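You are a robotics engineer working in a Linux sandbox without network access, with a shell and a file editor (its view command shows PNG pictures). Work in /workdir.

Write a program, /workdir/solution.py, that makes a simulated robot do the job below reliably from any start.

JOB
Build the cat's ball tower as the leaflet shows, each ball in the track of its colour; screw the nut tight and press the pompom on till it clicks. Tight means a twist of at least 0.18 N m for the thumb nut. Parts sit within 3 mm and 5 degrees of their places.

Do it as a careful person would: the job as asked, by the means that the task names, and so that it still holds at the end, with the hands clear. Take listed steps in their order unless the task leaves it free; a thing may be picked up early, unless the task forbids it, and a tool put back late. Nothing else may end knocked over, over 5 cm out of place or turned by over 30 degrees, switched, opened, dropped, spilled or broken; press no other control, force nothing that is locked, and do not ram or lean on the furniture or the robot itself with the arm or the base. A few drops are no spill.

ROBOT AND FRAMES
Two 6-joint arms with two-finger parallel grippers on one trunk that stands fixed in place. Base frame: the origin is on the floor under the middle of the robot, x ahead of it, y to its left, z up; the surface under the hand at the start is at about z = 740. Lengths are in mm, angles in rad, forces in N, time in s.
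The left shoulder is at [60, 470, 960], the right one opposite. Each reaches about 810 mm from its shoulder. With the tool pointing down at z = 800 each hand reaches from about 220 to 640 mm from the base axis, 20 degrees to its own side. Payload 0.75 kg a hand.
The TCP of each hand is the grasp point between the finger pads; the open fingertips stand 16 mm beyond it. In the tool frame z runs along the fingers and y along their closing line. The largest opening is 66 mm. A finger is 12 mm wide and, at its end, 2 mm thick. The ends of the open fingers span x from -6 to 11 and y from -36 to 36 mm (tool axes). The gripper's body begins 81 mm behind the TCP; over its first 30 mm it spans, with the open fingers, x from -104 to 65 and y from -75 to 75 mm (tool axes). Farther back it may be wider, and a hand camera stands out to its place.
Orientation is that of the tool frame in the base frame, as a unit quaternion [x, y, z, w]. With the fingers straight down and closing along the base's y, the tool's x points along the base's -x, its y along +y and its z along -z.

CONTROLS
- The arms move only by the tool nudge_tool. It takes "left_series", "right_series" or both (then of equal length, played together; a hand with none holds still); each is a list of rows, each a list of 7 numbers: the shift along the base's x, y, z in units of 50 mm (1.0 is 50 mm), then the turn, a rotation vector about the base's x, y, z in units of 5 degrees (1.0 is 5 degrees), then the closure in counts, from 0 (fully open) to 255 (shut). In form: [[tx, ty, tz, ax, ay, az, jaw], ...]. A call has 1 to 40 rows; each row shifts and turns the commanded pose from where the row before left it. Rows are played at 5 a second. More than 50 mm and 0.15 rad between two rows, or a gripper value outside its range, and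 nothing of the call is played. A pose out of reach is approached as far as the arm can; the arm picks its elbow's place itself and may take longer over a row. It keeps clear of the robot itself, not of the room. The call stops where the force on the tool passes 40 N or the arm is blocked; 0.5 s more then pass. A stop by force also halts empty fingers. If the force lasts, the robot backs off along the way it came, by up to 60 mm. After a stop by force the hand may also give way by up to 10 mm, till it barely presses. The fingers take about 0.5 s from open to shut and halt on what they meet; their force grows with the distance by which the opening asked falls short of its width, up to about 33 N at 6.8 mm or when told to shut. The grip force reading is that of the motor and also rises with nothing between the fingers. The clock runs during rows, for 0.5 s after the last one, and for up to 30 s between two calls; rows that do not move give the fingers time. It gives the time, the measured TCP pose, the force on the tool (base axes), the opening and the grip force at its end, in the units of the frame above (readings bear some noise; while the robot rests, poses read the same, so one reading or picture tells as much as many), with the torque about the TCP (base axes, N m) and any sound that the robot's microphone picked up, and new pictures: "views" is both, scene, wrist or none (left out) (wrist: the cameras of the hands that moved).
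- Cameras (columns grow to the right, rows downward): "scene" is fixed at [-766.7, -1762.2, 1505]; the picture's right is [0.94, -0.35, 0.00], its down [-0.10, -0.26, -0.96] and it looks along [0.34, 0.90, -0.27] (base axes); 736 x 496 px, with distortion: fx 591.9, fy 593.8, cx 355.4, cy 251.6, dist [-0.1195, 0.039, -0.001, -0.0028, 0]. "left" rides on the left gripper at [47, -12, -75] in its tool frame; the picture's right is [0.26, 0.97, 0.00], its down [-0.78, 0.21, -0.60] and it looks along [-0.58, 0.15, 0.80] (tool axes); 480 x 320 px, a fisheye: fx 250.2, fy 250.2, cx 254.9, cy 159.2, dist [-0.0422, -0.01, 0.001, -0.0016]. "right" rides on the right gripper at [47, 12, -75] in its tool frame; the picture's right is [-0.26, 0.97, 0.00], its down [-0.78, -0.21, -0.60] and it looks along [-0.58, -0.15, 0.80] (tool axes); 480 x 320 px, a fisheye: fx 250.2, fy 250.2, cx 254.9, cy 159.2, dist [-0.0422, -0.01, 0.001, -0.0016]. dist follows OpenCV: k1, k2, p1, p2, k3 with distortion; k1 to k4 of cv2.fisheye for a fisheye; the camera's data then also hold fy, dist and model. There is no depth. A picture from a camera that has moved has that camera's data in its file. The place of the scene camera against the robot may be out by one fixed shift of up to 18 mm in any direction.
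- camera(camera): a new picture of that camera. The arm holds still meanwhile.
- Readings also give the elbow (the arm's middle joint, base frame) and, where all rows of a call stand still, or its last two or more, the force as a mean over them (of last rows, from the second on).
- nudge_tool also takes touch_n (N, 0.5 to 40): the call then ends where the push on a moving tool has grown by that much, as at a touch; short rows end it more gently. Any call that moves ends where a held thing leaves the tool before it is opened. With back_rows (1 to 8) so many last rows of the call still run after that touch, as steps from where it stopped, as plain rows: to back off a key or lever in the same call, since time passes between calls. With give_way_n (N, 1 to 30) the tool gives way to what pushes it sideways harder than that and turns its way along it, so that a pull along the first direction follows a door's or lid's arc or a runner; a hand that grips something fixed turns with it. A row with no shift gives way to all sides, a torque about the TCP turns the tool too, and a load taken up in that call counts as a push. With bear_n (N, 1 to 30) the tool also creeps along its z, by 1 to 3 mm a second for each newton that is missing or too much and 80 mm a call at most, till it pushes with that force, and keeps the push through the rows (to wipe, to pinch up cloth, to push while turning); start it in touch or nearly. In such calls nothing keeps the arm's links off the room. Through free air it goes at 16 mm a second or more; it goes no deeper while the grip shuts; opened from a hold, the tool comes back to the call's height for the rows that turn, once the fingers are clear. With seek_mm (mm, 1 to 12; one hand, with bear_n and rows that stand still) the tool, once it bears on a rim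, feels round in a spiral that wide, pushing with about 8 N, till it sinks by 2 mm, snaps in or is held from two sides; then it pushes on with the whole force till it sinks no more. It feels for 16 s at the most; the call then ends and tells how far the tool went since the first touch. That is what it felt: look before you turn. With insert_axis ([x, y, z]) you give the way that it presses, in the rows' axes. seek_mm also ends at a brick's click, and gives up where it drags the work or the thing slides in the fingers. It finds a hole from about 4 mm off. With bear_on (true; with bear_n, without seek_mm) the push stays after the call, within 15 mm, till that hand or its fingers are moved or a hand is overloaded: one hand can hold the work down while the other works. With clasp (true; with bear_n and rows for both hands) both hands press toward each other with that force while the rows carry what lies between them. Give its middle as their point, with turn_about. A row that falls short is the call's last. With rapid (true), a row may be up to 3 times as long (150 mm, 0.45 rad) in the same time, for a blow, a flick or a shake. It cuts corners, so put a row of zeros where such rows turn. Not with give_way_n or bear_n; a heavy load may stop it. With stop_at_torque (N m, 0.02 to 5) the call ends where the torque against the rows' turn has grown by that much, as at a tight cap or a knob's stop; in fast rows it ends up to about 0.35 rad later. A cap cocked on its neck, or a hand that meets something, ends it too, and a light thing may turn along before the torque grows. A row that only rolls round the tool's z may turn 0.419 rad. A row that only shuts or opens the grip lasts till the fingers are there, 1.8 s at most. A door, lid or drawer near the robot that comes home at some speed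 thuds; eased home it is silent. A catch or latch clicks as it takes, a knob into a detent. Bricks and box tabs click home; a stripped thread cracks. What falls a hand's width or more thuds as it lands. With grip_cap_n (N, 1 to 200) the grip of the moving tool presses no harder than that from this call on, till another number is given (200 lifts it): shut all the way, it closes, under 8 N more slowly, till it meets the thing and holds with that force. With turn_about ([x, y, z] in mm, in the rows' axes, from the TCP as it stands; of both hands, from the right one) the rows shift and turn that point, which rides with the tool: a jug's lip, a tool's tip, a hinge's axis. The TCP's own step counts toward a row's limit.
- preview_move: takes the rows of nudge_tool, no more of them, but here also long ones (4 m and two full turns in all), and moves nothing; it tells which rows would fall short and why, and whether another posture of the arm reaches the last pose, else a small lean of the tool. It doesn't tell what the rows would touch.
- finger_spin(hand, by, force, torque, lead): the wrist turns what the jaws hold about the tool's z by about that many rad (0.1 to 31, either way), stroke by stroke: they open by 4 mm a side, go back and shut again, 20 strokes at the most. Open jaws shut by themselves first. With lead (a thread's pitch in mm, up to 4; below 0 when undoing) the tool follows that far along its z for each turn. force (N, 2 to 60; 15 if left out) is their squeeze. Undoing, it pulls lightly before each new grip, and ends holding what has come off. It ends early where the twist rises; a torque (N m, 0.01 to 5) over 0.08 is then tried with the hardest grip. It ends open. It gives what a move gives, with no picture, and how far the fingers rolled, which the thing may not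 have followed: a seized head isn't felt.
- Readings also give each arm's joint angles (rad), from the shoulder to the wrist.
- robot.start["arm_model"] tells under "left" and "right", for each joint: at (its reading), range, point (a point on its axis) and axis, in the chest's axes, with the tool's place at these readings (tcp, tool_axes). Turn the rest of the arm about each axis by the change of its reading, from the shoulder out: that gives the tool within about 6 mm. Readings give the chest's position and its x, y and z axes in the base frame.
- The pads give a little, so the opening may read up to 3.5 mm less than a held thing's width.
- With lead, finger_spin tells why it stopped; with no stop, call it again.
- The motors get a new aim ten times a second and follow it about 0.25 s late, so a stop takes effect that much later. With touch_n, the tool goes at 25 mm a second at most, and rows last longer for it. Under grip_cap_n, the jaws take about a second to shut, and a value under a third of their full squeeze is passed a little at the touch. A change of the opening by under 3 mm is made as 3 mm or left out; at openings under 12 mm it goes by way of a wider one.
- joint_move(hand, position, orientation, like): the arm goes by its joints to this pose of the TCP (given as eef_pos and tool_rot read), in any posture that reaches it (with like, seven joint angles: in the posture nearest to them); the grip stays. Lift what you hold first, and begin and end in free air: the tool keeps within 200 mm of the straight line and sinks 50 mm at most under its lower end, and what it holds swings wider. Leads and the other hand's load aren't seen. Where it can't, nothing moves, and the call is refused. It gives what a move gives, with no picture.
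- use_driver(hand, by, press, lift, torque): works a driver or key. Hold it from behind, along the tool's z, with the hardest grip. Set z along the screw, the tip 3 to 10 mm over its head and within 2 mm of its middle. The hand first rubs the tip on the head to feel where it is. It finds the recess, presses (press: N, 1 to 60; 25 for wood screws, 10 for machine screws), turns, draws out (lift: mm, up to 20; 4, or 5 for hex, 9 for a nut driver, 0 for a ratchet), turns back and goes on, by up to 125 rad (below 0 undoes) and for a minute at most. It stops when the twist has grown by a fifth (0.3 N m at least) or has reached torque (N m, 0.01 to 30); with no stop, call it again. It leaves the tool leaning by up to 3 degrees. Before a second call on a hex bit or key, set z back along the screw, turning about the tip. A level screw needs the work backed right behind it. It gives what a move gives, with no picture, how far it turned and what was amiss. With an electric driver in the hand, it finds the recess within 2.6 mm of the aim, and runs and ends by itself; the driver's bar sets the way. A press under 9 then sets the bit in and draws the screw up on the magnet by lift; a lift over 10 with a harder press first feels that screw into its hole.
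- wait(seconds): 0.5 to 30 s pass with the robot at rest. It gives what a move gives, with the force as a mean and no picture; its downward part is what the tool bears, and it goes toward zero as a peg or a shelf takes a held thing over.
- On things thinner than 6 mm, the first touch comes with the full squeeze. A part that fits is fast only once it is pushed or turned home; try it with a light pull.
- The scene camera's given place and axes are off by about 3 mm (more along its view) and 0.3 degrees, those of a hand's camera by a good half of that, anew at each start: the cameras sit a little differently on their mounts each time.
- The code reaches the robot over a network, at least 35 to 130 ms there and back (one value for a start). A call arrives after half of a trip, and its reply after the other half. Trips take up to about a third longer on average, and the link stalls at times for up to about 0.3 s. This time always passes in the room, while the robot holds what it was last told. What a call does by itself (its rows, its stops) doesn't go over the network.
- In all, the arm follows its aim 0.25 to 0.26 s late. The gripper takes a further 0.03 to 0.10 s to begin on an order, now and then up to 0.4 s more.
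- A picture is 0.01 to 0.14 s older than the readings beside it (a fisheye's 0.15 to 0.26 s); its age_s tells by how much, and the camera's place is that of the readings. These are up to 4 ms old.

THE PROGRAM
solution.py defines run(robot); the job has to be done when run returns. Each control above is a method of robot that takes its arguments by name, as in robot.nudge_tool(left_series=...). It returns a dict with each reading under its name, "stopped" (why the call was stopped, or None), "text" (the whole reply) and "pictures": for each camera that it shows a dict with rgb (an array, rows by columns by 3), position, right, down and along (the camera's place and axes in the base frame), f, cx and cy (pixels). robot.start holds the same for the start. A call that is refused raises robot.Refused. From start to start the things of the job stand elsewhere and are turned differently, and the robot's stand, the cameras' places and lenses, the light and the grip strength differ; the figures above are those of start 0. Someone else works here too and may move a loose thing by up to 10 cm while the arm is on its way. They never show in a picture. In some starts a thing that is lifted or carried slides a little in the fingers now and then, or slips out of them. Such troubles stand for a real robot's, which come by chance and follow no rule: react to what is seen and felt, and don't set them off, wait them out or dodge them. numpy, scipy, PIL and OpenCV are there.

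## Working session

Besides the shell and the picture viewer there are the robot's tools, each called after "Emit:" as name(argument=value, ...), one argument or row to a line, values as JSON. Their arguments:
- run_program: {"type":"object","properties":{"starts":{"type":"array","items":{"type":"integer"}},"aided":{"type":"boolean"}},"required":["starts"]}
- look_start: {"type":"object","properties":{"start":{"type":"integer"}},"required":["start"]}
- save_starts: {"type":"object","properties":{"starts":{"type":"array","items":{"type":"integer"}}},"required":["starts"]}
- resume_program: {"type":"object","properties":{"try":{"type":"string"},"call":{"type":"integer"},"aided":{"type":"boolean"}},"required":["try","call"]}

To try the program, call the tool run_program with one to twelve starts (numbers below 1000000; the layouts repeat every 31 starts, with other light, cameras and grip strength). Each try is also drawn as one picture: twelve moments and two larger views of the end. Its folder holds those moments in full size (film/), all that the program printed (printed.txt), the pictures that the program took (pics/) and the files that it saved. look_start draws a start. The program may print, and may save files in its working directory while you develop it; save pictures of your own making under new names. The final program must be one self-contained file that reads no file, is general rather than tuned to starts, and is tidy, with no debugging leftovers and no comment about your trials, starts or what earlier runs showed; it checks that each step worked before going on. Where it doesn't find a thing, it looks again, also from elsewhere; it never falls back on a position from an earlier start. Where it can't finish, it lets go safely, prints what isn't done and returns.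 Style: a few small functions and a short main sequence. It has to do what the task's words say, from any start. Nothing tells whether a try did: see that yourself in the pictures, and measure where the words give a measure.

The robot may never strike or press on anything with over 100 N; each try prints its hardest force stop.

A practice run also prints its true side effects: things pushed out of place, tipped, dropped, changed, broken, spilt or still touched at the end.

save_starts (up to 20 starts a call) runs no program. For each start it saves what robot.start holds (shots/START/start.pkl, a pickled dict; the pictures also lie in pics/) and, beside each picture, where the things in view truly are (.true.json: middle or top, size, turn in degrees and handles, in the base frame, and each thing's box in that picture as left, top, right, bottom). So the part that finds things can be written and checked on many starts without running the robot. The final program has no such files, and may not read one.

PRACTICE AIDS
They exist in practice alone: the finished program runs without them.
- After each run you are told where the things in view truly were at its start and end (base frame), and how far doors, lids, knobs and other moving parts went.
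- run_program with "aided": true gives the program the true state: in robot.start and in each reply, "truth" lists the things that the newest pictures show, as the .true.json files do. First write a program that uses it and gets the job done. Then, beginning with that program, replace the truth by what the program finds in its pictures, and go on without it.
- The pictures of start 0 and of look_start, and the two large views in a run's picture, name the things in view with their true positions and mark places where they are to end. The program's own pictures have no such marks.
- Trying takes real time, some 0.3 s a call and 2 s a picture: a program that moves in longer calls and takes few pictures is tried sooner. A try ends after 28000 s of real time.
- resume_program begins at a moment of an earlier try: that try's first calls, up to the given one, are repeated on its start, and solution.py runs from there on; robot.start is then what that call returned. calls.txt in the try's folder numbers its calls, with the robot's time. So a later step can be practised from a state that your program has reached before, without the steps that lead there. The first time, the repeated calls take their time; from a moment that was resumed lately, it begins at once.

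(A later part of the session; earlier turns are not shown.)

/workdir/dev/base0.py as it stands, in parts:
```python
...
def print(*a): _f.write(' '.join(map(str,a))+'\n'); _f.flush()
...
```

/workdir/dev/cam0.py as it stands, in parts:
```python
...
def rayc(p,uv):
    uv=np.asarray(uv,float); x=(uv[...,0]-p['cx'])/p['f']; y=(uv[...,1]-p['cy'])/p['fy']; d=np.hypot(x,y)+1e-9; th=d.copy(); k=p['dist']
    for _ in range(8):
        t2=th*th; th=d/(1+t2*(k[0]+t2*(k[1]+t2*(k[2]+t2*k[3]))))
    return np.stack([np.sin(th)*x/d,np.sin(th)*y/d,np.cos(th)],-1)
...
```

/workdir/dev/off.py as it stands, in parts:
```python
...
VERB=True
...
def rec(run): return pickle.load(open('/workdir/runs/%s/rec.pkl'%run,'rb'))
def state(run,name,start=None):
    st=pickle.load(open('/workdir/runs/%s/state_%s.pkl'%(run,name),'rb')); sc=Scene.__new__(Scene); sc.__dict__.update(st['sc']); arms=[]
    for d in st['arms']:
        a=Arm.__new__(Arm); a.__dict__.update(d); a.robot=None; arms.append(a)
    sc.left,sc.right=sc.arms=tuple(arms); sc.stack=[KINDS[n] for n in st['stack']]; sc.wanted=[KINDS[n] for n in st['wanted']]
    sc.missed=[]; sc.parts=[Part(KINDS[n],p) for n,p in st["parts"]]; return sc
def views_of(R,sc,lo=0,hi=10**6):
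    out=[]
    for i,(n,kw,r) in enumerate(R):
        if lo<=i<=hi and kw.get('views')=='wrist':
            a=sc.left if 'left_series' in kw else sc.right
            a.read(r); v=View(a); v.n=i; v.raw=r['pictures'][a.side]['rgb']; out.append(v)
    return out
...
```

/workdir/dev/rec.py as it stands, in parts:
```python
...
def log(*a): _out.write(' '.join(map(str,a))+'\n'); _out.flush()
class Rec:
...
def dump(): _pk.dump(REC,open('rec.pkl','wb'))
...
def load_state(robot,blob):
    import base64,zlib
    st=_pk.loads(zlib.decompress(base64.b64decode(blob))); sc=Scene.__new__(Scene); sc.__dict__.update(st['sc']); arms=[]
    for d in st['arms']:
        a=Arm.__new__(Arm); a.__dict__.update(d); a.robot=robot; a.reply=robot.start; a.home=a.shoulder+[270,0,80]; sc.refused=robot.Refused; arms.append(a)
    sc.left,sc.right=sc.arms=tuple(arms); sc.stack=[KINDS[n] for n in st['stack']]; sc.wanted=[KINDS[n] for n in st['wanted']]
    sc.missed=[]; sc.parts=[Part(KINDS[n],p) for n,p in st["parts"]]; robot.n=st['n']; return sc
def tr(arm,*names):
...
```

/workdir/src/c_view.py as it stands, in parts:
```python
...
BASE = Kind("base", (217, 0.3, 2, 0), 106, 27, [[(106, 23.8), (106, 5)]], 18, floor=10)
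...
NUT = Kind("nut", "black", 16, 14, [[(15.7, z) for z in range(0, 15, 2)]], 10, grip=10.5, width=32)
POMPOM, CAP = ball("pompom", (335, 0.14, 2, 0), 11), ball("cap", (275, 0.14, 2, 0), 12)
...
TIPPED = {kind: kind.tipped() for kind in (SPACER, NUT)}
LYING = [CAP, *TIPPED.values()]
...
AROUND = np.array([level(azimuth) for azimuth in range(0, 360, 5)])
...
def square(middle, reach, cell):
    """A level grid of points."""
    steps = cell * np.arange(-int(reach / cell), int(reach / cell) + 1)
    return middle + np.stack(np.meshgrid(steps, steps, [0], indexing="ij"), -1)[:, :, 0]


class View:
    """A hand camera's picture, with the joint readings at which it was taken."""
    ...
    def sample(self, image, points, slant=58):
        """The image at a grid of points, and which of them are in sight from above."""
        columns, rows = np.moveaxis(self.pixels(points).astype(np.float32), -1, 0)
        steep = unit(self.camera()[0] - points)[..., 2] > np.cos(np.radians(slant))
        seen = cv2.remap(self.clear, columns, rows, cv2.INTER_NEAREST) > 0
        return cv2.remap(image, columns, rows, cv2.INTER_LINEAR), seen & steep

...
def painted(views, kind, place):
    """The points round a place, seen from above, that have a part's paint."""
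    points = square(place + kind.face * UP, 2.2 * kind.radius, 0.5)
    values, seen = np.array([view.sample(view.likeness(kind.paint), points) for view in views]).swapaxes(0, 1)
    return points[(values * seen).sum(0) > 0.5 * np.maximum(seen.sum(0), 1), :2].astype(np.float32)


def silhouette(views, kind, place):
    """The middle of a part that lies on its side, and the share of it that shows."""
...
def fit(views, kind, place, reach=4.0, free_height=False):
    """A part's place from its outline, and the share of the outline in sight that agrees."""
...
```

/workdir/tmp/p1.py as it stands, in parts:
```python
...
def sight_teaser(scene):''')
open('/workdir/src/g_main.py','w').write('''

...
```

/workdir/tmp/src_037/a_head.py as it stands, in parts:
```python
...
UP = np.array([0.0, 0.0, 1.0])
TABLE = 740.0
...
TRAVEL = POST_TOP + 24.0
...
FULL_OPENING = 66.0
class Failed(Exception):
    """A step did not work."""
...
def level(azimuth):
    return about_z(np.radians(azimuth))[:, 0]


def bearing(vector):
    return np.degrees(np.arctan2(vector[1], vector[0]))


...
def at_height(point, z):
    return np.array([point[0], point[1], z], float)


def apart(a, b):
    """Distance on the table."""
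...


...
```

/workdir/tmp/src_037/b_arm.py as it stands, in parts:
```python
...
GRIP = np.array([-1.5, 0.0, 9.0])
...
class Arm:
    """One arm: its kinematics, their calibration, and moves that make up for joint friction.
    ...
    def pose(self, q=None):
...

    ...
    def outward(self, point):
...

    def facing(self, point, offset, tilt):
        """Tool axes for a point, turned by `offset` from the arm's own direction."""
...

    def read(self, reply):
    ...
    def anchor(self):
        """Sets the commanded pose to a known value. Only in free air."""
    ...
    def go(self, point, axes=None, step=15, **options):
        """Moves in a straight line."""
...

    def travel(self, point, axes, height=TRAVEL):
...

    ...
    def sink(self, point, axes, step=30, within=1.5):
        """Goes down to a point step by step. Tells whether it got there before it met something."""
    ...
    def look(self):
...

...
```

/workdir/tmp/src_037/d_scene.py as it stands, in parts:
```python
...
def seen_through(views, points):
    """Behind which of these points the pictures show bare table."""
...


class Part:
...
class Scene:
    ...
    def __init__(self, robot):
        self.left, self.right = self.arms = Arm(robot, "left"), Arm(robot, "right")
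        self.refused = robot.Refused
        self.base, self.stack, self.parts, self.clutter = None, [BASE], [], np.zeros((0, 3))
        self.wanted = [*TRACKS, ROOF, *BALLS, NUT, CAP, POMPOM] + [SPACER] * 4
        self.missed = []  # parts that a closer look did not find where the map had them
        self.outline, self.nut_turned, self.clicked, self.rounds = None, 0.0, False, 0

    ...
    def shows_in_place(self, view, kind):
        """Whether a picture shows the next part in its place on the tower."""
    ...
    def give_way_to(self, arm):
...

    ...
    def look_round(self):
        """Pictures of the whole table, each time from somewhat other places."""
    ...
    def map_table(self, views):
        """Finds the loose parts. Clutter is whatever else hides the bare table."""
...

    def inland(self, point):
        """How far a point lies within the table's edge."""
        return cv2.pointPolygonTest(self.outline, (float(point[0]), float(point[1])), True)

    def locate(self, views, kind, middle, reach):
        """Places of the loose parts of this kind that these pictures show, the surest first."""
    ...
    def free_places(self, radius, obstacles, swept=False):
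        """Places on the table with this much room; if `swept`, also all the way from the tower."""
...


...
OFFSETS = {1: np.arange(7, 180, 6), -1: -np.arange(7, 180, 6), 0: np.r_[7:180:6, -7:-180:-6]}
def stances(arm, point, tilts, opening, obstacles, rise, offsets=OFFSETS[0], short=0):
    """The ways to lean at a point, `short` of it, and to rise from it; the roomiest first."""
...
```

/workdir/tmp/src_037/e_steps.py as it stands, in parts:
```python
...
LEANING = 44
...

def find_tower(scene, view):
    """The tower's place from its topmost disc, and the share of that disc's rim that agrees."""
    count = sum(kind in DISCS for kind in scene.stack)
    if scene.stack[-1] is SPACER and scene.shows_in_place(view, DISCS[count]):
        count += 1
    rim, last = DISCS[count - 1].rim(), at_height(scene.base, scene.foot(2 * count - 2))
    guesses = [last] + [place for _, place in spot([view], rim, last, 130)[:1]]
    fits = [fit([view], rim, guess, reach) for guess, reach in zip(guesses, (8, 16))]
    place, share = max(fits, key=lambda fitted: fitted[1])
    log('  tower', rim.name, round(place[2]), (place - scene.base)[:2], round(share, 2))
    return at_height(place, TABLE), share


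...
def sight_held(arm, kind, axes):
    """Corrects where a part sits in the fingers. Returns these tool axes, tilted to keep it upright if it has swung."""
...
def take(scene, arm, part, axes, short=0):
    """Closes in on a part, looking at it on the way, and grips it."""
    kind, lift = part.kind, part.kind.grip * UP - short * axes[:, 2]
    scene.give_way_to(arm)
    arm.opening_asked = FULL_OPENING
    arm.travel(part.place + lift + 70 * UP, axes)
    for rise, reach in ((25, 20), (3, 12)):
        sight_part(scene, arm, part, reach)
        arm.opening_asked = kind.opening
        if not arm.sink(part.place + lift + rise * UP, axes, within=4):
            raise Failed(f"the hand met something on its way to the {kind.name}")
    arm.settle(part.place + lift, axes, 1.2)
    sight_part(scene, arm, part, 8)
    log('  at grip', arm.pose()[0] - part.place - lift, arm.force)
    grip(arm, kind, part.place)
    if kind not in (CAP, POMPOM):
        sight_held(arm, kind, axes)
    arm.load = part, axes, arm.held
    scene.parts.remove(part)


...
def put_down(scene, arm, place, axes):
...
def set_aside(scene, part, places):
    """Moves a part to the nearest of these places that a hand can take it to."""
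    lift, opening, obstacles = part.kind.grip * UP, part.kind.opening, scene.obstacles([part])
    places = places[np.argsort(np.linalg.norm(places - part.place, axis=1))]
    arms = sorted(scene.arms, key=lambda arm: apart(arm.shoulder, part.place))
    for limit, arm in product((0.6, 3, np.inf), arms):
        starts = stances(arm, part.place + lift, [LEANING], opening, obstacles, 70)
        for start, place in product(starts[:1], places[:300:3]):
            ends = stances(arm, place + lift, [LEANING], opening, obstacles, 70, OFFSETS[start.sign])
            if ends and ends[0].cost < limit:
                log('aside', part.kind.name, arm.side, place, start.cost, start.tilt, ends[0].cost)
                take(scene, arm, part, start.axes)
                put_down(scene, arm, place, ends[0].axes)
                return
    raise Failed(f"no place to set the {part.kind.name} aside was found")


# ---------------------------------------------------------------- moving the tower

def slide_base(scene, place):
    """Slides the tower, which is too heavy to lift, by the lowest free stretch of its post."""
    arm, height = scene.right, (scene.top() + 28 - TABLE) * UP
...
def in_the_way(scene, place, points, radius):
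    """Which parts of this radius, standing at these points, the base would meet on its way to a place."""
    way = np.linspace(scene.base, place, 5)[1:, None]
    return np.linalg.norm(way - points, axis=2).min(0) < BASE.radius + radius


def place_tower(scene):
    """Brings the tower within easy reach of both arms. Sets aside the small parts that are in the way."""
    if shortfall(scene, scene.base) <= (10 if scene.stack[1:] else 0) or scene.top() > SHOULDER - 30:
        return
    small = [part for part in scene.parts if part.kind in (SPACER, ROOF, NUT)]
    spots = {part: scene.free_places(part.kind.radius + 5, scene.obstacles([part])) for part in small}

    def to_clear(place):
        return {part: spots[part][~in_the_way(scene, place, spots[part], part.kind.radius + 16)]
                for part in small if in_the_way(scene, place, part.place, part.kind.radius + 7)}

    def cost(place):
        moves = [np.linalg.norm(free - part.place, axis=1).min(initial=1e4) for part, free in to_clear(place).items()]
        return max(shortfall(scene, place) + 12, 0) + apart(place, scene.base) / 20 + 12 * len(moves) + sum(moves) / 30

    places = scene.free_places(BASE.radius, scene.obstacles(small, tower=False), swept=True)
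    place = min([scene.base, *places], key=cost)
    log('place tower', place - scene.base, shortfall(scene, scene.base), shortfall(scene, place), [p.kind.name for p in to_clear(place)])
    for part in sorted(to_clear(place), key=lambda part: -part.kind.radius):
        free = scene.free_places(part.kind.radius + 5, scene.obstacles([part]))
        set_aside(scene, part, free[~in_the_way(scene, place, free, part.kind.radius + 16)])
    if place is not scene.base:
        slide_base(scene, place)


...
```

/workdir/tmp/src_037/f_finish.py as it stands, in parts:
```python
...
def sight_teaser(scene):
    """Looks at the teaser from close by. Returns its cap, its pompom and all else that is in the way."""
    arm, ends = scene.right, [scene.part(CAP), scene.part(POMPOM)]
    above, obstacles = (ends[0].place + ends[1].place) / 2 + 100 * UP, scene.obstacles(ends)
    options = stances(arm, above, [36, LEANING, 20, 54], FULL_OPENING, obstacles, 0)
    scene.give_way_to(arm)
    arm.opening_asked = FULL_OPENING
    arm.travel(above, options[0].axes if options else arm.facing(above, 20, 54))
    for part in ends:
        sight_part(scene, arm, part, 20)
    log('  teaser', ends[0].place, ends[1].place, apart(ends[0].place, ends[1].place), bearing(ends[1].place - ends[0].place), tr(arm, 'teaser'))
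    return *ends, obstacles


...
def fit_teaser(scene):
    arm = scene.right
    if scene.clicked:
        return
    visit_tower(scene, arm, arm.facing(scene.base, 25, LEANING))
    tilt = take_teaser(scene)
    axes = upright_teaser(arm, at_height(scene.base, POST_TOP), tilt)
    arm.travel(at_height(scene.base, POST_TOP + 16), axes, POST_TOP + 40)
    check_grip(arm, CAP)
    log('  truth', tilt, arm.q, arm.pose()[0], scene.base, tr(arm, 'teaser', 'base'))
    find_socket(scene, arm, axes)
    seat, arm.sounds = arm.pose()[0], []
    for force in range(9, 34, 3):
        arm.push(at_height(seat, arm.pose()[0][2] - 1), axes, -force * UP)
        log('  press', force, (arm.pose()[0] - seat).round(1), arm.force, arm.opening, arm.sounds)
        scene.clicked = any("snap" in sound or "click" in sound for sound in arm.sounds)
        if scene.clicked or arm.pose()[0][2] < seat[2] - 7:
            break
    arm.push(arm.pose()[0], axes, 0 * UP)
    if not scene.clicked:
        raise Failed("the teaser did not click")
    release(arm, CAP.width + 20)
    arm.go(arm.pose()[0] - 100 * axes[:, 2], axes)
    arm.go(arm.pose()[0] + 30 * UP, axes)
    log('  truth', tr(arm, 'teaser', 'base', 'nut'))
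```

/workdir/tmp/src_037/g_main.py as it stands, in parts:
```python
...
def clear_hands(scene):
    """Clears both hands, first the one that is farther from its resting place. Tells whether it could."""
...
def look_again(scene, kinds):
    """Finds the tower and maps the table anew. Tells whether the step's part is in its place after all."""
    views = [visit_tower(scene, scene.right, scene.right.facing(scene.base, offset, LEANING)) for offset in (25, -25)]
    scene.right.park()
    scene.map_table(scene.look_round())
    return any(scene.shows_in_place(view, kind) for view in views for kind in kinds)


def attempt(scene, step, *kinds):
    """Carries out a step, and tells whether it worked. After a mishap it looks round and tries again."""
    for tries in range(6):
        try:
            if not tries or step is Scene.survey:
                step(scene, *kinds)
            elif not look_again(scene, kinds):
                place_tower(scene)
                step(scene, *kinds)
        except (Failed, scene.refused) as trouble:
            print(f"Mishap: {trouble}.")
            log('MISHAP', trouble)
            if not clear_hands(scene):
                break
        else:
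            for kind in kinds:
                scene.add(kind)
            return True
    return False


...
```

View /workdir/tmp/v.png

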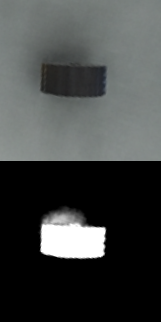

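```bash
cd /workdir; python - <<'E'
p='src/e_steps.py'; s=open(p).read()
s=s.replace('''    if kind not in (CAP, POMPOM):
        sight_held(arm, kind, axes)''','''    if kind not in (POMPOM, *LYING):
        sight_held(arm, kind, axes)''')
s=s.replace('''        if not arm.sink(part.place + lift + rise * UP, axes, within=4):''','''        if not arm.sink(part.place + lift + rise * UP, axes, step=rise + 9, within=4):''')
s=s.replace('''def find_tower(''','''def hover(scene, arm, place, obstacles):
    """Brings the open hand over a place, for a close look."""
    above = place + 100 * UP
    options = stances(arm, above, [36, LEANING, 20, 54], FULL_OPENING, obstacles, 0)
    scene.give_way_to(arm)
    arm.opening_asked = FULL_OPENING
    arm.travel(above, options[0].axes if options else arm.facing(above, 20, 54))


def find_tower(''')
s=s.replace('''

# ---------------------------------------------------------------- moving the tower
''','''

def tip_back(scene, part, axis):
    """Turns a ring that lies along this axis so far that it falls back on to a face."""
    lift, opening, obstacles, plans = part.kind.grip * UP, part.kind.opening, scene.obstacles([part]), []
    places = sorted(scene.free_places(40, obstacles), key=lambda place: apart(place, part.place))[:200:10]
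    for arm, (first, last) in product(scene.arms, ((LEANING, -6), (-6, LEANING))):
        offsets = axis - arm.outward(part.place) + np.array([0, 180, 8, 188, -8, 172])
        starts = stances(arm, part.place + lift, [first], opening, obstacles, 70, offsets)
        for start, place in product(starts[:1], places):
            for end in stances(arm, place + lift, [last], opening, obstacles, 70, OFFSETS[start.sign])[:1]:
                plans.append((start.cost + end.cost + apart(place, part.place) / 200, arm, start.axes, place, end.axes))
    if not plans:
        raise Failed(f"the {part.kind.name} is out of reach")
    _, arm, at_part, place, at_end = min(plans, key=lambda plan: plan[0])
    log('tip back', _, arm.side, axis, bearing(at_part[:, 0]), np.degrees(np.arcsin(at_part[2, 0])), place)
    take(scene, arm, part, at_part)
    arm.load = part, at_part, arm.held + part.kind.grip * (at_part[2] - at_end[2])
    put_down(scene, arm, place, at_end)


def stand_up(scene, views, kind):
    """Looks closely at what may be a ring on its side, and stands it up. Tells whether there was one."""
    suspects = [Part(TIPPED[kind], place) for place in scene.locate(views, TIPPED[kind], scene.base, 700)
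                if fit(views, kind, place, 5)[1] < 0.7 and seen_through(views, place + 36 * AROUND[None]).mean() > 0.3]
    for part in suspects[:3]:
        arm = min(scene.arms, key=lambda arm: apart(arm.shoulder, part.place))
        hover(scene, arm, part.place, scene.obstacles())
        close = [arm.look()]
        part.place = silhouette(close, part.kind, part.place)[0]
        _, sides, angle = cv2.minAreaRect(painted(close, part.kind, part.place))
        log('suspect', part.place, sides, angle)
        arm.go(at_height(arm.pose()[0], TRAVEL), step=30)
        if kind.height - 4 < min(sides) < kind.width - 5 < max(sides) < kind.width + 9:
            scene.clear_round(part)
            tip_back(scene, part, angle + 90 * (sides[0] > sides[1]))
            return True
    return False


# ---------------------------------------------------------------- moving the tower
''')
s=s.replace('''    return np.linalg.norm(way - points, axis=2).min(0) < BASE.radius + radius
''','''    return np.linalg.norm(way - points, axis=2).min(0) < BASE.radius + radius


def room(part):
    """The radius that a part needs beside the base, fingers included."""
    return max(part.kind.radius + 7, 37)
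''')
s=s.replace('''        return {part: spots[part][~in_the_way(scene, place, spots[part], part.kind.radius + 16)]
                for part in small if in_the_way(scene, place, part.place, part.kind.radius + 7)}''','''        return {part: spots[part][~in_the_way(scene, place, spots[part], room(part) + 9)]
                for part in small if in_the_way(scene, place, part.place, room(part))}''')
s=s.replace("free[~in_the_way(scene, place, free, part.kind.radius + 16)])","free[~in_the_way(scene, place, free, room(part) + 9)])")
open(p,'w').write(s)

p='src/d_scene.py'; s=open(p).read()
s=s.replace('''    def inland(self''','''    def clear_round(self, part):
        """Enters a part in the map, in place of whatever it had been taken for."""
        self.parts = [other for other in self.parts if apart(other.place, part.place) > 20] + [part]
        self.clutter = self.clutter[np.linalg.norm((self.clutter - part.place)[:, :2], axis=1) > 32]

    def inland(self''').replace('clear_round','enter')
open(p,'w').write(s)
p='src/e_steps.py'; s=open(p).read().replace('clear_round','enter'); open(p,'w').write(s)

p='src/f_finish.py'; s=open(p).read()
old=s[s.index("    above, obstacles = (ends[0].place"):s.index("    for part in ends:\n        sight_part")]
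s=s.replace(old,'''    obstacles = scene.obstacles(ends)
    hover(scene, arm, (ends[0].place + ends[1].place) / 2, obstacles)
''')
s=s.replace("if scene.clicked or arm.pose()[0][2] < seat[2] - 7:","if scene.clicked or arm.force[2] > 30 or arm.pose()[0][2] < seat[2] - 7:")
open(p,'w').write(s)

p='src/g_main.py'; s=open(p).read()
old=s[s.index("    scene.map_table(scene.look_round())"):s.index("def attempt")]
s=s.replace(old,'''    overview = scene.look_round()
    scene.map_table(overview)
    for kind in kinds:
        if any(scene.shows_in_place(view, kind) for view in views):
            return True
        if kind in TIPPED and stand_up(scene, overview, kind):
            raise Failed(f"the {kind.name} had fallen on its side")
    return False


''')
open(p,'w').write(s)
E
python dev/final.py; grep -n "joint_move" runs/037_start113/calls.txt | sed -n 5,8p; grep "== state" runs/037_start113/out.txt
cat > tmp/exp_nut.py <<'E'
def finish(scene, steps):
    first=True
    def failing(step):
        def f(*a):
            nonlocal first
            if first: first=False; raise Failed('test')
            step(*a)
        return f
    steps[0]=(failing(steps[0][0]),*steps[0][1:])
    while steps and attempt(scene,*steps[0]): steps.pop(0)
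    clear_hands(scene); log('LEFT',len(steps))
def run(robot):
    rb=Rec(robot)
    try:
        sc=load_state(rb,STATE)
        for a in sc.arms: a.read(robot.start); a.opening_asked=66; a.load=None; a.held=GRIP; a.anchor()
        finish(sc,[(stack,NUT),(screw_nut,),(fit_teaser,)])
    finally: dump()
E
bash dev/build.sh tmp/exp_nut.py runs/037_start113/state_roof.pkl
```

```text
1519 lines; longest 120
503:503 1144.6 s joint_move
506:506 1153.5 s joint_move
560:560 1338.6 s joint_move
563:563 1346.8 s joint_move
== state survey call 48
== state roof call 485resume at call 485
```

Emit:
resume_program(
  try="037_start113",
  call=507,
  aided=true,
)

```text
start 113: the program ran to its end; ended at 3343 s after 871 calls; force stops 0; side effects: none; picture: runs/038_start113/film.png
truly, at the start (base frame, mm): tower base middle [488.0, -83.0, 850.0], turned -90.0 degrees; blue ball middle [644.0, -498.0, 756.0], turned -178.0 degrees; tower spacer middle [308.0, 204.0, 751.0], turned -118.0 degrees; green track middle [500.0, 212.0, 750.0], turned -90.0 degrees; green ball middle [394.0, -519.0, 756.0], turned -2.0 degrees; tower spacer middle [489.0, 78.0, 751.0], turned 161.0 degrees; yellow track middle [525.0, -358.0, 750.0], turned -90.0 degrees; yellow ball middle [563.0, -221.0, 756.0], turned 91.0 degrees; tower spacer middle [558.0, 81.0, 751.0], turned 85.0 degrees; orange track middle [372.0, -258.0, 750.0], turned -90.0 degrees; orange ball middle [398.0, -406.0, 760.0], turned 136.0 degrees; tower spacer middle [341.0, -93.0, 751.0], turned 63.0 degrees; tower roof middle [346.0, 96.0, 749.0], turned -93.0 degrees; thumb nut middle [488.0, -490.0, 747.0], turned 11.0 degrees; pompom teaser middle [703.0, -389.0, 752.0], turned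 -22.0 degrees; ball stand middle [362.0, -421.0, 744.0], turned -80.0 degrees
truly, at the end (base frame, mm): tower base middle [467.0, -53.0, 850.0], turned -90.0 degrees; blue ball middle [390.0, -87.0, 766.0], turned -112.0 degrees; green track middle [468.0, -53.0, 799.0], turned -116.0 degrees; green ball middle [402.0, -80.0, 808.0], turned 89.0 degrees; yellow track middle [468.0, -53.0, 841.0], turned -64.0 degrees; yellow ball middle [411.0, -74.0, 850.0], turned 110.0 degrees; orange track middle [468.0, -53.0, 883.0], turned -86.0 degrees; orange ball middle [423.0, -73.0, 892.0], turned -158.0 degrees; tower roof middle [467.0, -53.0, 924.0], turned -107.0 degrees; thumb nut middle [468.0, -54.0, 940.0], turned 95.0 degrees; pompom teaser middle [703.0, -389.0, 752.0], turned -22.0 degrees; ball stand middle [362.0, -421.0, 744.0], turned -80.0 degrees; dental chew box middle [350.0, -578.0, 756.0], turned -6.0 degrees; puppy biscuit box middle [445.0, -613.0, 759.0], turned -86.0 degrees; kitten food can middle [345.0, -668.0, 759.0], turned -90.0 degrees; address label middle [575.0, -603.0, 815.0], turned -90.0 degrees
Mishap: test.
Mishap: the nut had fallen on its side.
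Mishap: the nut does not get tight.
Mishap: the nut does not get tight.
Mishap: the nut does not get tight.
Mishap: the nut does not get tight.
Mishap: the nut does not get tight.
Mishap: the nut does not get tight.
```

```bash
cd /workdir; f=runs/038_start113/out.txt; grep -v "cand\|sink\|^parts\|  turn\|  truth \[4" $f | cut -c1-190 | head -42; grep "  turn" $f | awk 'NR%6==1{printf "%s:%s ",$2,$(NF-1)}' | cut -c1-900; echo; grep "  truth \[4" $f | awk 'NR%5==1' | sed 's/.*thumb nut//' | cut -c1-50 | head -16
```

```text
MISHAP test
  tower roof 915 [ 1.  -1.5] 0.89
  tower roof 915 [-0.36  0.19] 0.83
suspect [ 483.44 -256.79  740.  ] (32.5, 16.0) 90.0
tip back 0.05558008880081722 right 180.0 1.842772815317326e-14 -6.000000000000016 [ 486.29 -254.97  740.  ]
  sight tipped nut [-2.57  0.52  0.  ] 1
  sight tipped nut [-0.79 -0.31  0.  ] 1
  sight tipped nut [-0.3   0.74  0.  ] 1
  at grip [0.46 0.11 1.2 ] [-2.6 -1.   1.1]
  closed 30.9
  carry 14 [42, 42] True
  put [-2.2  -0.08 -1.76] [-1.1 -1.   0.5]
MISHAP the nut had fallen on its side
  tower roof 915 [ 0.29 -0.34] 0.85
  tower roof 915 [-0.1   0.56] 0.82
suspect [ 545.06 -571.05  740.  ] (47.63329315185547, 22.021305084228516) 53.781166076660156
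suspect [ 543.16 -577.99  740.  ] (49.16474151611328, 27.36627960205078) 83.21102905273438
suspect [637.97 -45.91 740.  ] (46.0, 38.0) 90.0
nut [(0.27, 'right'), (0.35, 'right')]
  tower roof 915 [-0.18  0.29] 0.84
  sight nut [-0.58 -0.39  0.  ] 1.0
  sight nut [-0.06  0.12  0.  ] 1.0
  sight nut [ 0.16 -0.12  0.  ] 0.72
  at grip [-0.34  0.35 -0.1 ] [-0.1 -0.1  0.6]
  closed 30.7
  held nut swing 0.0 (0.00) [0.38 0.06 0.36] 0.6 30.7 
  carry 25 [42, 58, 94, 130, 166, 218, 226, 246, 246, 246] True
  held nut swing 0.0 (0.00) [ 0.45 -0.36  0.42] 0.72 30.7 
  tower roof 915 [ 0.13 -0.32] 0.84
  tower roof 915 [ 0.36 -0.61] 0.89
  check_tower nut 0.89 0.7
  seat [-0.18  0.04  0.22] [-0.3  0.2  1.4]
  truth [('tower base', [467.0, -53.0, 850.0], 0)]
  tower roof 915 [ 0.49 -0.23] 0.86
screw right 50 35 581.3344907624784
screw right 24 22 582.511713218386
MISHAP the nut does not get tight
  tower roof 915 [-0.55 -0.53] 0.88
  tower roof 915 [-0.26  0.36] 0.84
  tower roof 915 [0.25 0.02] 0.86
screw right 50 35 581.1528375606622
screw right 24 22 581.1528375606622
100:-0.0 700:0.01 1300:-0.01 1812:0.01 1884:-0.04 1956:0.02 2028:-0.04 2100:0.01 2172:-0.02 2244:-0.03 2316:-0.01 2388:-0.04 2460:-0.01 2532:-0.02 2604:-0.0 2676:0.01 2748:0.0 2820:0.01 2892:-0.0 2964:-0.0 3036:-0.01 3108:-0.01 3180:-0.05 

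', [467.0, -53.0, 940.0], 6.0, 180)]
', [467.0, -53.0, 940.0], -139.0, 180)]
', [467.0, -53.0, 940.0], 73.0, 180)]
', [468.0, -53.0, 940.0], -66.0, 180)]
', [468.0, -53.0, 940.0], -55.0, 180)]
', [467.0, -53.0, 940.0], 63.0, 180)]
', [468.0, -54.0, 940.0], -177.0, 180)]
', [467.0, -54.0, 940.0], -54.0, 180)]
', [468.0, -53.0, 940.0], 70.0, 180)]
', [467.0, -53.0, 940.0], -173.0, 180)]
```

```bash
cd /workdir; python - <<'E'
exec(open('/workdir/dev/off.py').read()); VERB=False
rows=[]
def crop(im,c=(247,140),r=60): return cv2.resize(np.clip(im[c[1]-r:c[1]+r,c[0]-r:c[0]+r,::-1].astype(np.float32)*2.6,0,255).astype(np.uint8),None,fx=2.5,fy=2.5,interpolation=cv2.INTER_CUBIC)
R=rec('037_start113'); up=[crop(R[i][2]['pictures']['right']['rgb']) for i in (494,497,499)]
R=rec('038_start113'); idx=[i for i,(n,kw,r) in enumerate(R) if kw.get('views')=='wrist' and 'right_series' in kw and r['right_eef_pos'][2]<800]
print(idx); ims=[crop(R[i][2]['pictures']['right']['rgb']) for i in idx]
cv2.imwrite('/workdir/tmp/v.png',np.vstack([np.hstack(up+[ims[0]]),np.hstack(ims[2:5]+[ims[1]])]))
E
```

```text
[63, 67, 144, 151, 153]
```

View /workdir/tmp/v.png

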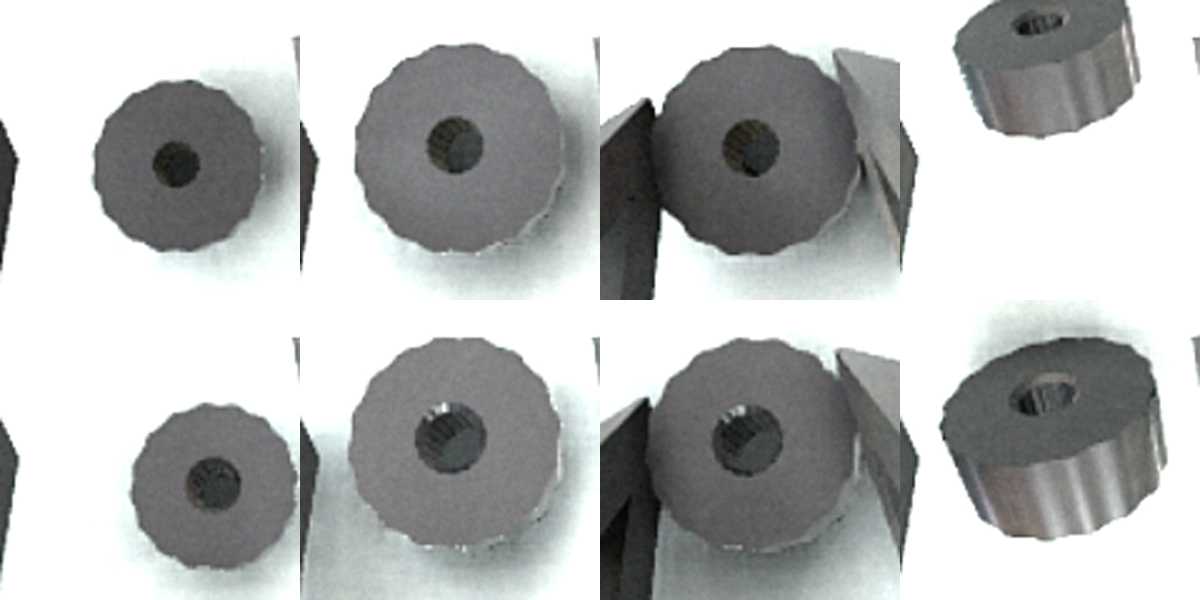

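```bash
cd /workdir; cat > tmp/t13.py <<'E'
exec(open('/workdir/dev/off.py').read()); VERB=False
import os
D=[]
for d in sorted(glob.glob('runs/029_*')+glob.glob('runs/03[35678]_*')):
    run=os.path.basename(d); srun=run.replace('038','037')
    if not os.path.exists('runs/%s/state_roof.pkl'%srun): continue
    R=rec(run); sc=state(srun,'roof'); n0=pickle.load(open('runs/%s/state_roof.pkl'%srun,'rb'))['n'] if run==srun else 100
    for i,(nm,kw,r) in enumerate(R):
        if i>n0 and kw.get('views')=='wrist':
            side='left' if 'left_series' in kw else 'right'
            if abs(66*(1-kw[side+'_series'][-1][6]/255)-49)<.1 and r[side+'_eef_pos'][2]<775:
                a=getattr(sc,side); D.append(dict(run=run,reply={x:y for x,y in r.items() if x!='truth'},arm={x:y for x,y in a.__dict__.items() if x not in('robot','reply')})); break
pickle.dump(D,open('tmp/nuts.pkl','wb')); print(len(D))
E
python tmp/t13.py; cat > tmp/t14.py <<'E'
exec(open('/workdir/dev/off.py').read()); VERB=False
D=pickle.load(open('tmp/nuts.pkl','rb')); ims=[]; out=[]
for d in D:
    a=Arm.__new__(Arm); a.__dict__.update(d['arm']); a.read(d['reply']); a.held=GRIP; v=View(a)
    p,sh=fit([v],NUT,at_height(a.pose()[0],TABLE),6)
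    rs=np.array([2.5,3.2,4.9,7,8]); val=np.median(v.sample(v.value,p+14*UP+rs[:,None,None]*AROUND)[0],1)
    out.append((round(float((val[3]-val[2])/(val[3]-val[1])),2),round(float(val[3]-val[1]),2),d['run'][:3]+d['run'][9:]))
    im=v.sample(v.value,square(p+14*UP,10,.2))[0]; ims.append((im/val[3]*140).clip(0,255).astype(np.uint8))
print(sorted(out)[::-1][:8],sorted(out)[:3],'least contrast',sorted(o[1] for o in out)[:4])
ims+=[ims[0]*0]*(-len(ims)%13); cv2.imwrite('tmp/v.png',np.vstack([np.hstack(ims[i:i+13]) for i in range(0,len(ims),13)]))
E
python tmp/t14.py
```

```text
48
[(0.68, 0.18, '038113'), (0.11, 0.11, '03320'), (0.1, 0.19, '03793'), (0.08, 0.17, '037100'), (0.08, 0.12, '03678'), (0.07, 0.28, '037106'), (0.07, 0.25, '03666'), (0.07, 0.24, '03768')] [(0.0, 0.17, '0339'), (-0.0, 0.17, '037113'), (0.01, 0.12, '037102')] least contrast [0.1, 0.11, 0.12, 0.12]
```

View /workdir/tmp/v.png

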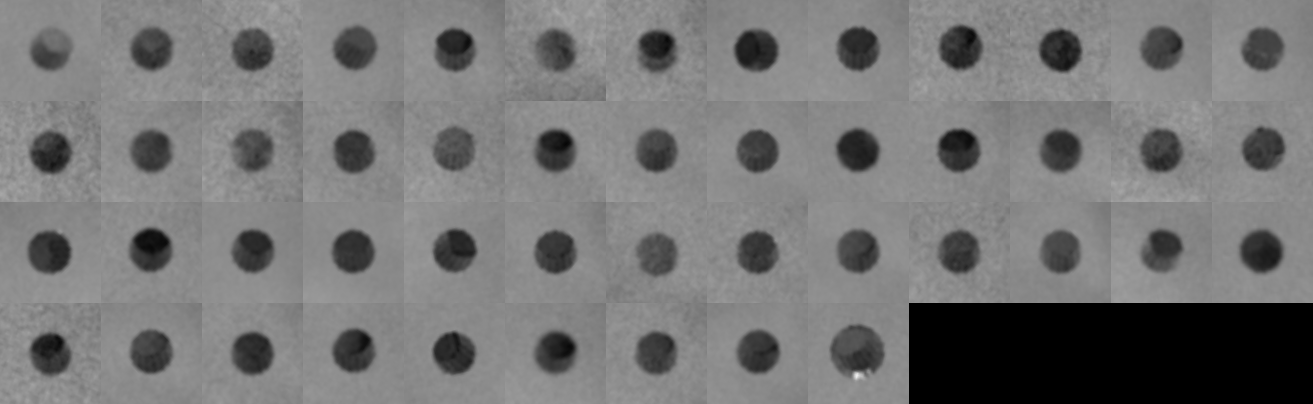

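```bash
cd /workdir; python - <<'E'
p='src/e_steps.py'; s=open(p).read()
old=s[s.index("def tip_back("):s.index("# ---------------------------------------------------------------- moving the tower")]
new='''# ---------------------------------------------------------------- rings that have tumbled

def roll(scene, part, ways):
    """Picks a ring up and puts it down turned, and returns the turn. A way is the hand's bearing and its two tilts."""
    kind, obstacles, plans = part.kind, scene.obstacles([part]), []
    places = sorted(scene.free_places(40, obstacles), key=lambda place: apart(place, part.place))[:200:10]
    for arm, (heading, first, last) in product(scene.arms, ways):
        offsets = heading - arm.outward(part.place) + np.array([0, 8, -8])
        starts = stances(arm, part.place + kind.grip * UP, [first], kind.opening, obstacles, 70, offsets)
        for start, place in product(starts[:1], places):
            ends = stances(arm, place + kind.width / 2 * UP, [last], kind.opening, obstacles, 70, OFFSETS[start.sign])
            plans += [(start.cost + end.cost + apart(place, part.place) / 200, arm, start.axes, place, end.axes)
                      for end in ends[:1]]
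    if not plans:
        raise Failed(f"the {kind.name} cannot be turned")
    _, arm, at_part, place, at_end = min(plans, key=lambda plan: plan[0])
    log('roll', _, arm.side, [(round(bearing(a[:, 0])), round(np.degrees(np.arcsin(a[2, 0])))) for a in (at_part, at_end)], place)
    take(scene, arm, part, at_part)
    arm.load = part, at_part, arm.held + (kind.height * at_part[2] - kind.width * at_end[2]) / 2
    put_down(scene, arm, place, at_end)
    return at_end @ at_part.T


def stand_up(scene, views, kind):
    """Looks closely at what may be a ring on its side, and tips it back on to a face. Tells whether there was one."""
    suspects = [Part(TIPPED[kind], place) for place in scene.locate(views, TIPPED[kind], scene.base, 700)
                if fit(views, kind, place, 5)[1] < 0.7 and seen_through(views, place + 36 * AROUND[None]).mean() > 0.3]
    for part in suspects[:3]:
        arm = min(scene.arms, key=lambda arm: apart(arm.shoulder, part.place))
        hover(scene, arm, part.place, scene.obstacles())
        close = [arm.look()]
        part.place = silhouette(close, part.kind, part.place)[0]
        _, sides, angle = cv2.minAreaRect(painted(close, part.kind, part.place))
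        log('suspect', part.place, sides, angle)
        arm.go(at_height(arm.pose()[0], TRAVEL), step=30)
        if kind.height - 4 < min(sides) < kind.width - 5 < max(sides) < kind.width + 9:
            axis = angle + 90 * (sides[0] > sides[1])
            tops = [top for top in (axis, axis + 180) if level(top) @ scene.nut_top >= 0]
            scene.enter(part)
            roll(scene, part, [(top, -6, LEANING) for top in tops] + [(top + 180, LEANING, -6) for top in tops])
            return True
    return False


def check_nut(scene, arm):
    """Makes sure that the held nut's countersunk face is down. If not, lays the nut on its side to be stood up."""
    view, (part, axes, _) = arm.look(), arm.load
    middle = fit([view], NUT, arm.pose()[0])[0] + NUT.height * UP
    hole, lip, face = view.sample(view.value, middle + np.multiply.outer([3.2, 4.9, 7], AROUND))[0]
    log('  lip', np.median(np.abs(face - lip)) / np.median(face - hole), np.median(face - hole))
    if np.median(np.abs(face - lip)) > 0.33 * max(np.median(face - hole), 0.1):
        put_down(scene, arm, part.place, axes)
        scene.nut_top = roll(scene, part, [(heading, LEANING, -41) for heading in range(0, 360, 45)]) @ -UP
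        raise Failed("the nut lay upside down")


'''
s=s.replace(old,new).replace('''        put_down(scene, arm, place, ends[0].axes)
                return
    raise Failed(f"no place to set the {part.kind.name} aside was found")
''','''        put_down(scene, arm, place, ends[0].axes)
                return
    raise Failed(f"no place to set the {part.kind.name} aside was found")
''')
s=s.replace('''    take(scene, arm, part, at_part)
    upright =''','''    take(scene, arm, part, at_part)
    if kind is NUT:
        check_nut(scene, arm)
    upright =''')
open(p,'w').write(s)
p='src/d_scene.py'; s=open(p).read()
s=s.replace('''        self.outline, self.nut_turned''','''        self.nut_top = np.zeros(3)  # where the nut's top faces, once it has been laid on its side
        self.outline, self.nut_turned''')
open(p,'w').write(s)
p='src/g_main.py'; s=open(p).read().replace("range(6)","range(8)"); open(p,'w').write(s)
E
python dev/final.py; sed -i 's/sc.missed=\[\];/sc.missed=[]; sc.nut_top=np.zeros(3);/' dev/rec.py dev/off.py
sed -i 's/-49)<.1/-0)<.1/' tmp/t13.py; python tmp/t13.py; python - <<'E'
exec(open('/workdir/dev/off.py').read()); VERB=False
D=pickle.load(open('/workdir/tmp/nuts.pkl','rb')); out=[]
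for d in D:
    a=Arm.__new__(Arm); a.__dict__.update(d['arm']); a.read(d['reply']); a.held=GRIP; view=View(a)
    middle=fit([view],NUT,at_height(a.pose()[0],TABLE))[0]+14*UP
    hole, lip, face = view.sample(view.value, middle + np.multiply.outer([3.2, 4.9, 7], AROUND))[0]
    out.append((round(float(np.median(np.abs(face - lip))/max(np.median(face - hole), 0.1)),2),round(float(np.median(face-hole)),2),d['run'][:3]+d['run'][9:]))
print(sorted(out)[::-1][:8])
E
```

```text
1539 lines; longest 120
48
[(0.79, 0.16, '038113'), (0.23, 0.09, '02916'), (0.14, 0.11, '0291'), (0.11, 0.14, '02917'), (0.11, 0.11, '03559'), (0.11, 0.11, '02910'), (0.1, 0.24, '0296'), (0.1, 0.17, '02912')]
```

```bash
cd /workdir; ls; ls src dev tmp | head -120; wc -l src/*; cat tmp/exp_nut.py
```

```text
__pycache__
dev
pics
runs
shots
solution.py
src
start0
tmp
dev:
base0.py
build.sh
cam0.py
final.py
mapv.py
mont.py
moves.py
off.py
rec.py
reg.py
sub.py
sum.sh
tl.py
twist.sh

src:
a_head.py
b_arm.py
c_view.py
d_scene.py
e_steps.py
f_finish.py
g_main.py

tmp:
a.png
a1.py
a2.py
a3.py
a4.py
a5.py
a6.py
a7.py
b.png
ba.py
balls.pkl
c.png
cal.py
col.py
e1.py
e2.py
ed.py
exp.py
exp_nut.py
exp_seek.py
final_034.py
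g.py
held.py
k.py
l.txt
m.png
m0.png
m1.png
m2.png
nuts.pkl
o1.txt
o2.txt
p1.py
p2.py
probe.py
q1.py
q10.py
q11.py
q2.py
q3.py
q4.py
q5.py
q6.py
q7.py
q8.py
q9.py
src_028
src_029
src_033
src_034
src_036
src_037
src_before_main
t1.py
t10.py
t11.py
t12.py
t13.py
t14.py
t2.py
t3.py
t3b.py
t4.py
t5.py
t6.py
t7.py
t8.py
t9.py
tip.py
v.png
w.png
   78 src/a_head.py
  236 src/b_arm.py
  293 src/c_view.py
  239 src/d_scene.py
  431 src/e_steps.py
  225 src/f_finish.py
   79 src/g_main.py
 1581 total
def finish(scene, steps):
    first=True
    def failing(step):
        def f(*a):
            nonlocal first
            if first: first=False; raise Failed('test')
            step(*a)
        return f
    steps[0]=(failing(steps[0][0]),*steps[0][1:])
    while steps and attempt(scene,*steps[0]): steps.pop(0)
    clear_hands(scene); log('LEFT',len(steps))
def run(robot):
    rb=Rec(robot)
    try:
        sc=load_state(rb,STATE)
        for a in sc.arms: a.read(robot.start); a.opening_asked=66; a.load=None; a.held=GRIP; a.anchor()
        finish(sc,[(stack,NUT),(screw_nut,),(fit_teaser,)])
    finally: dump()
```

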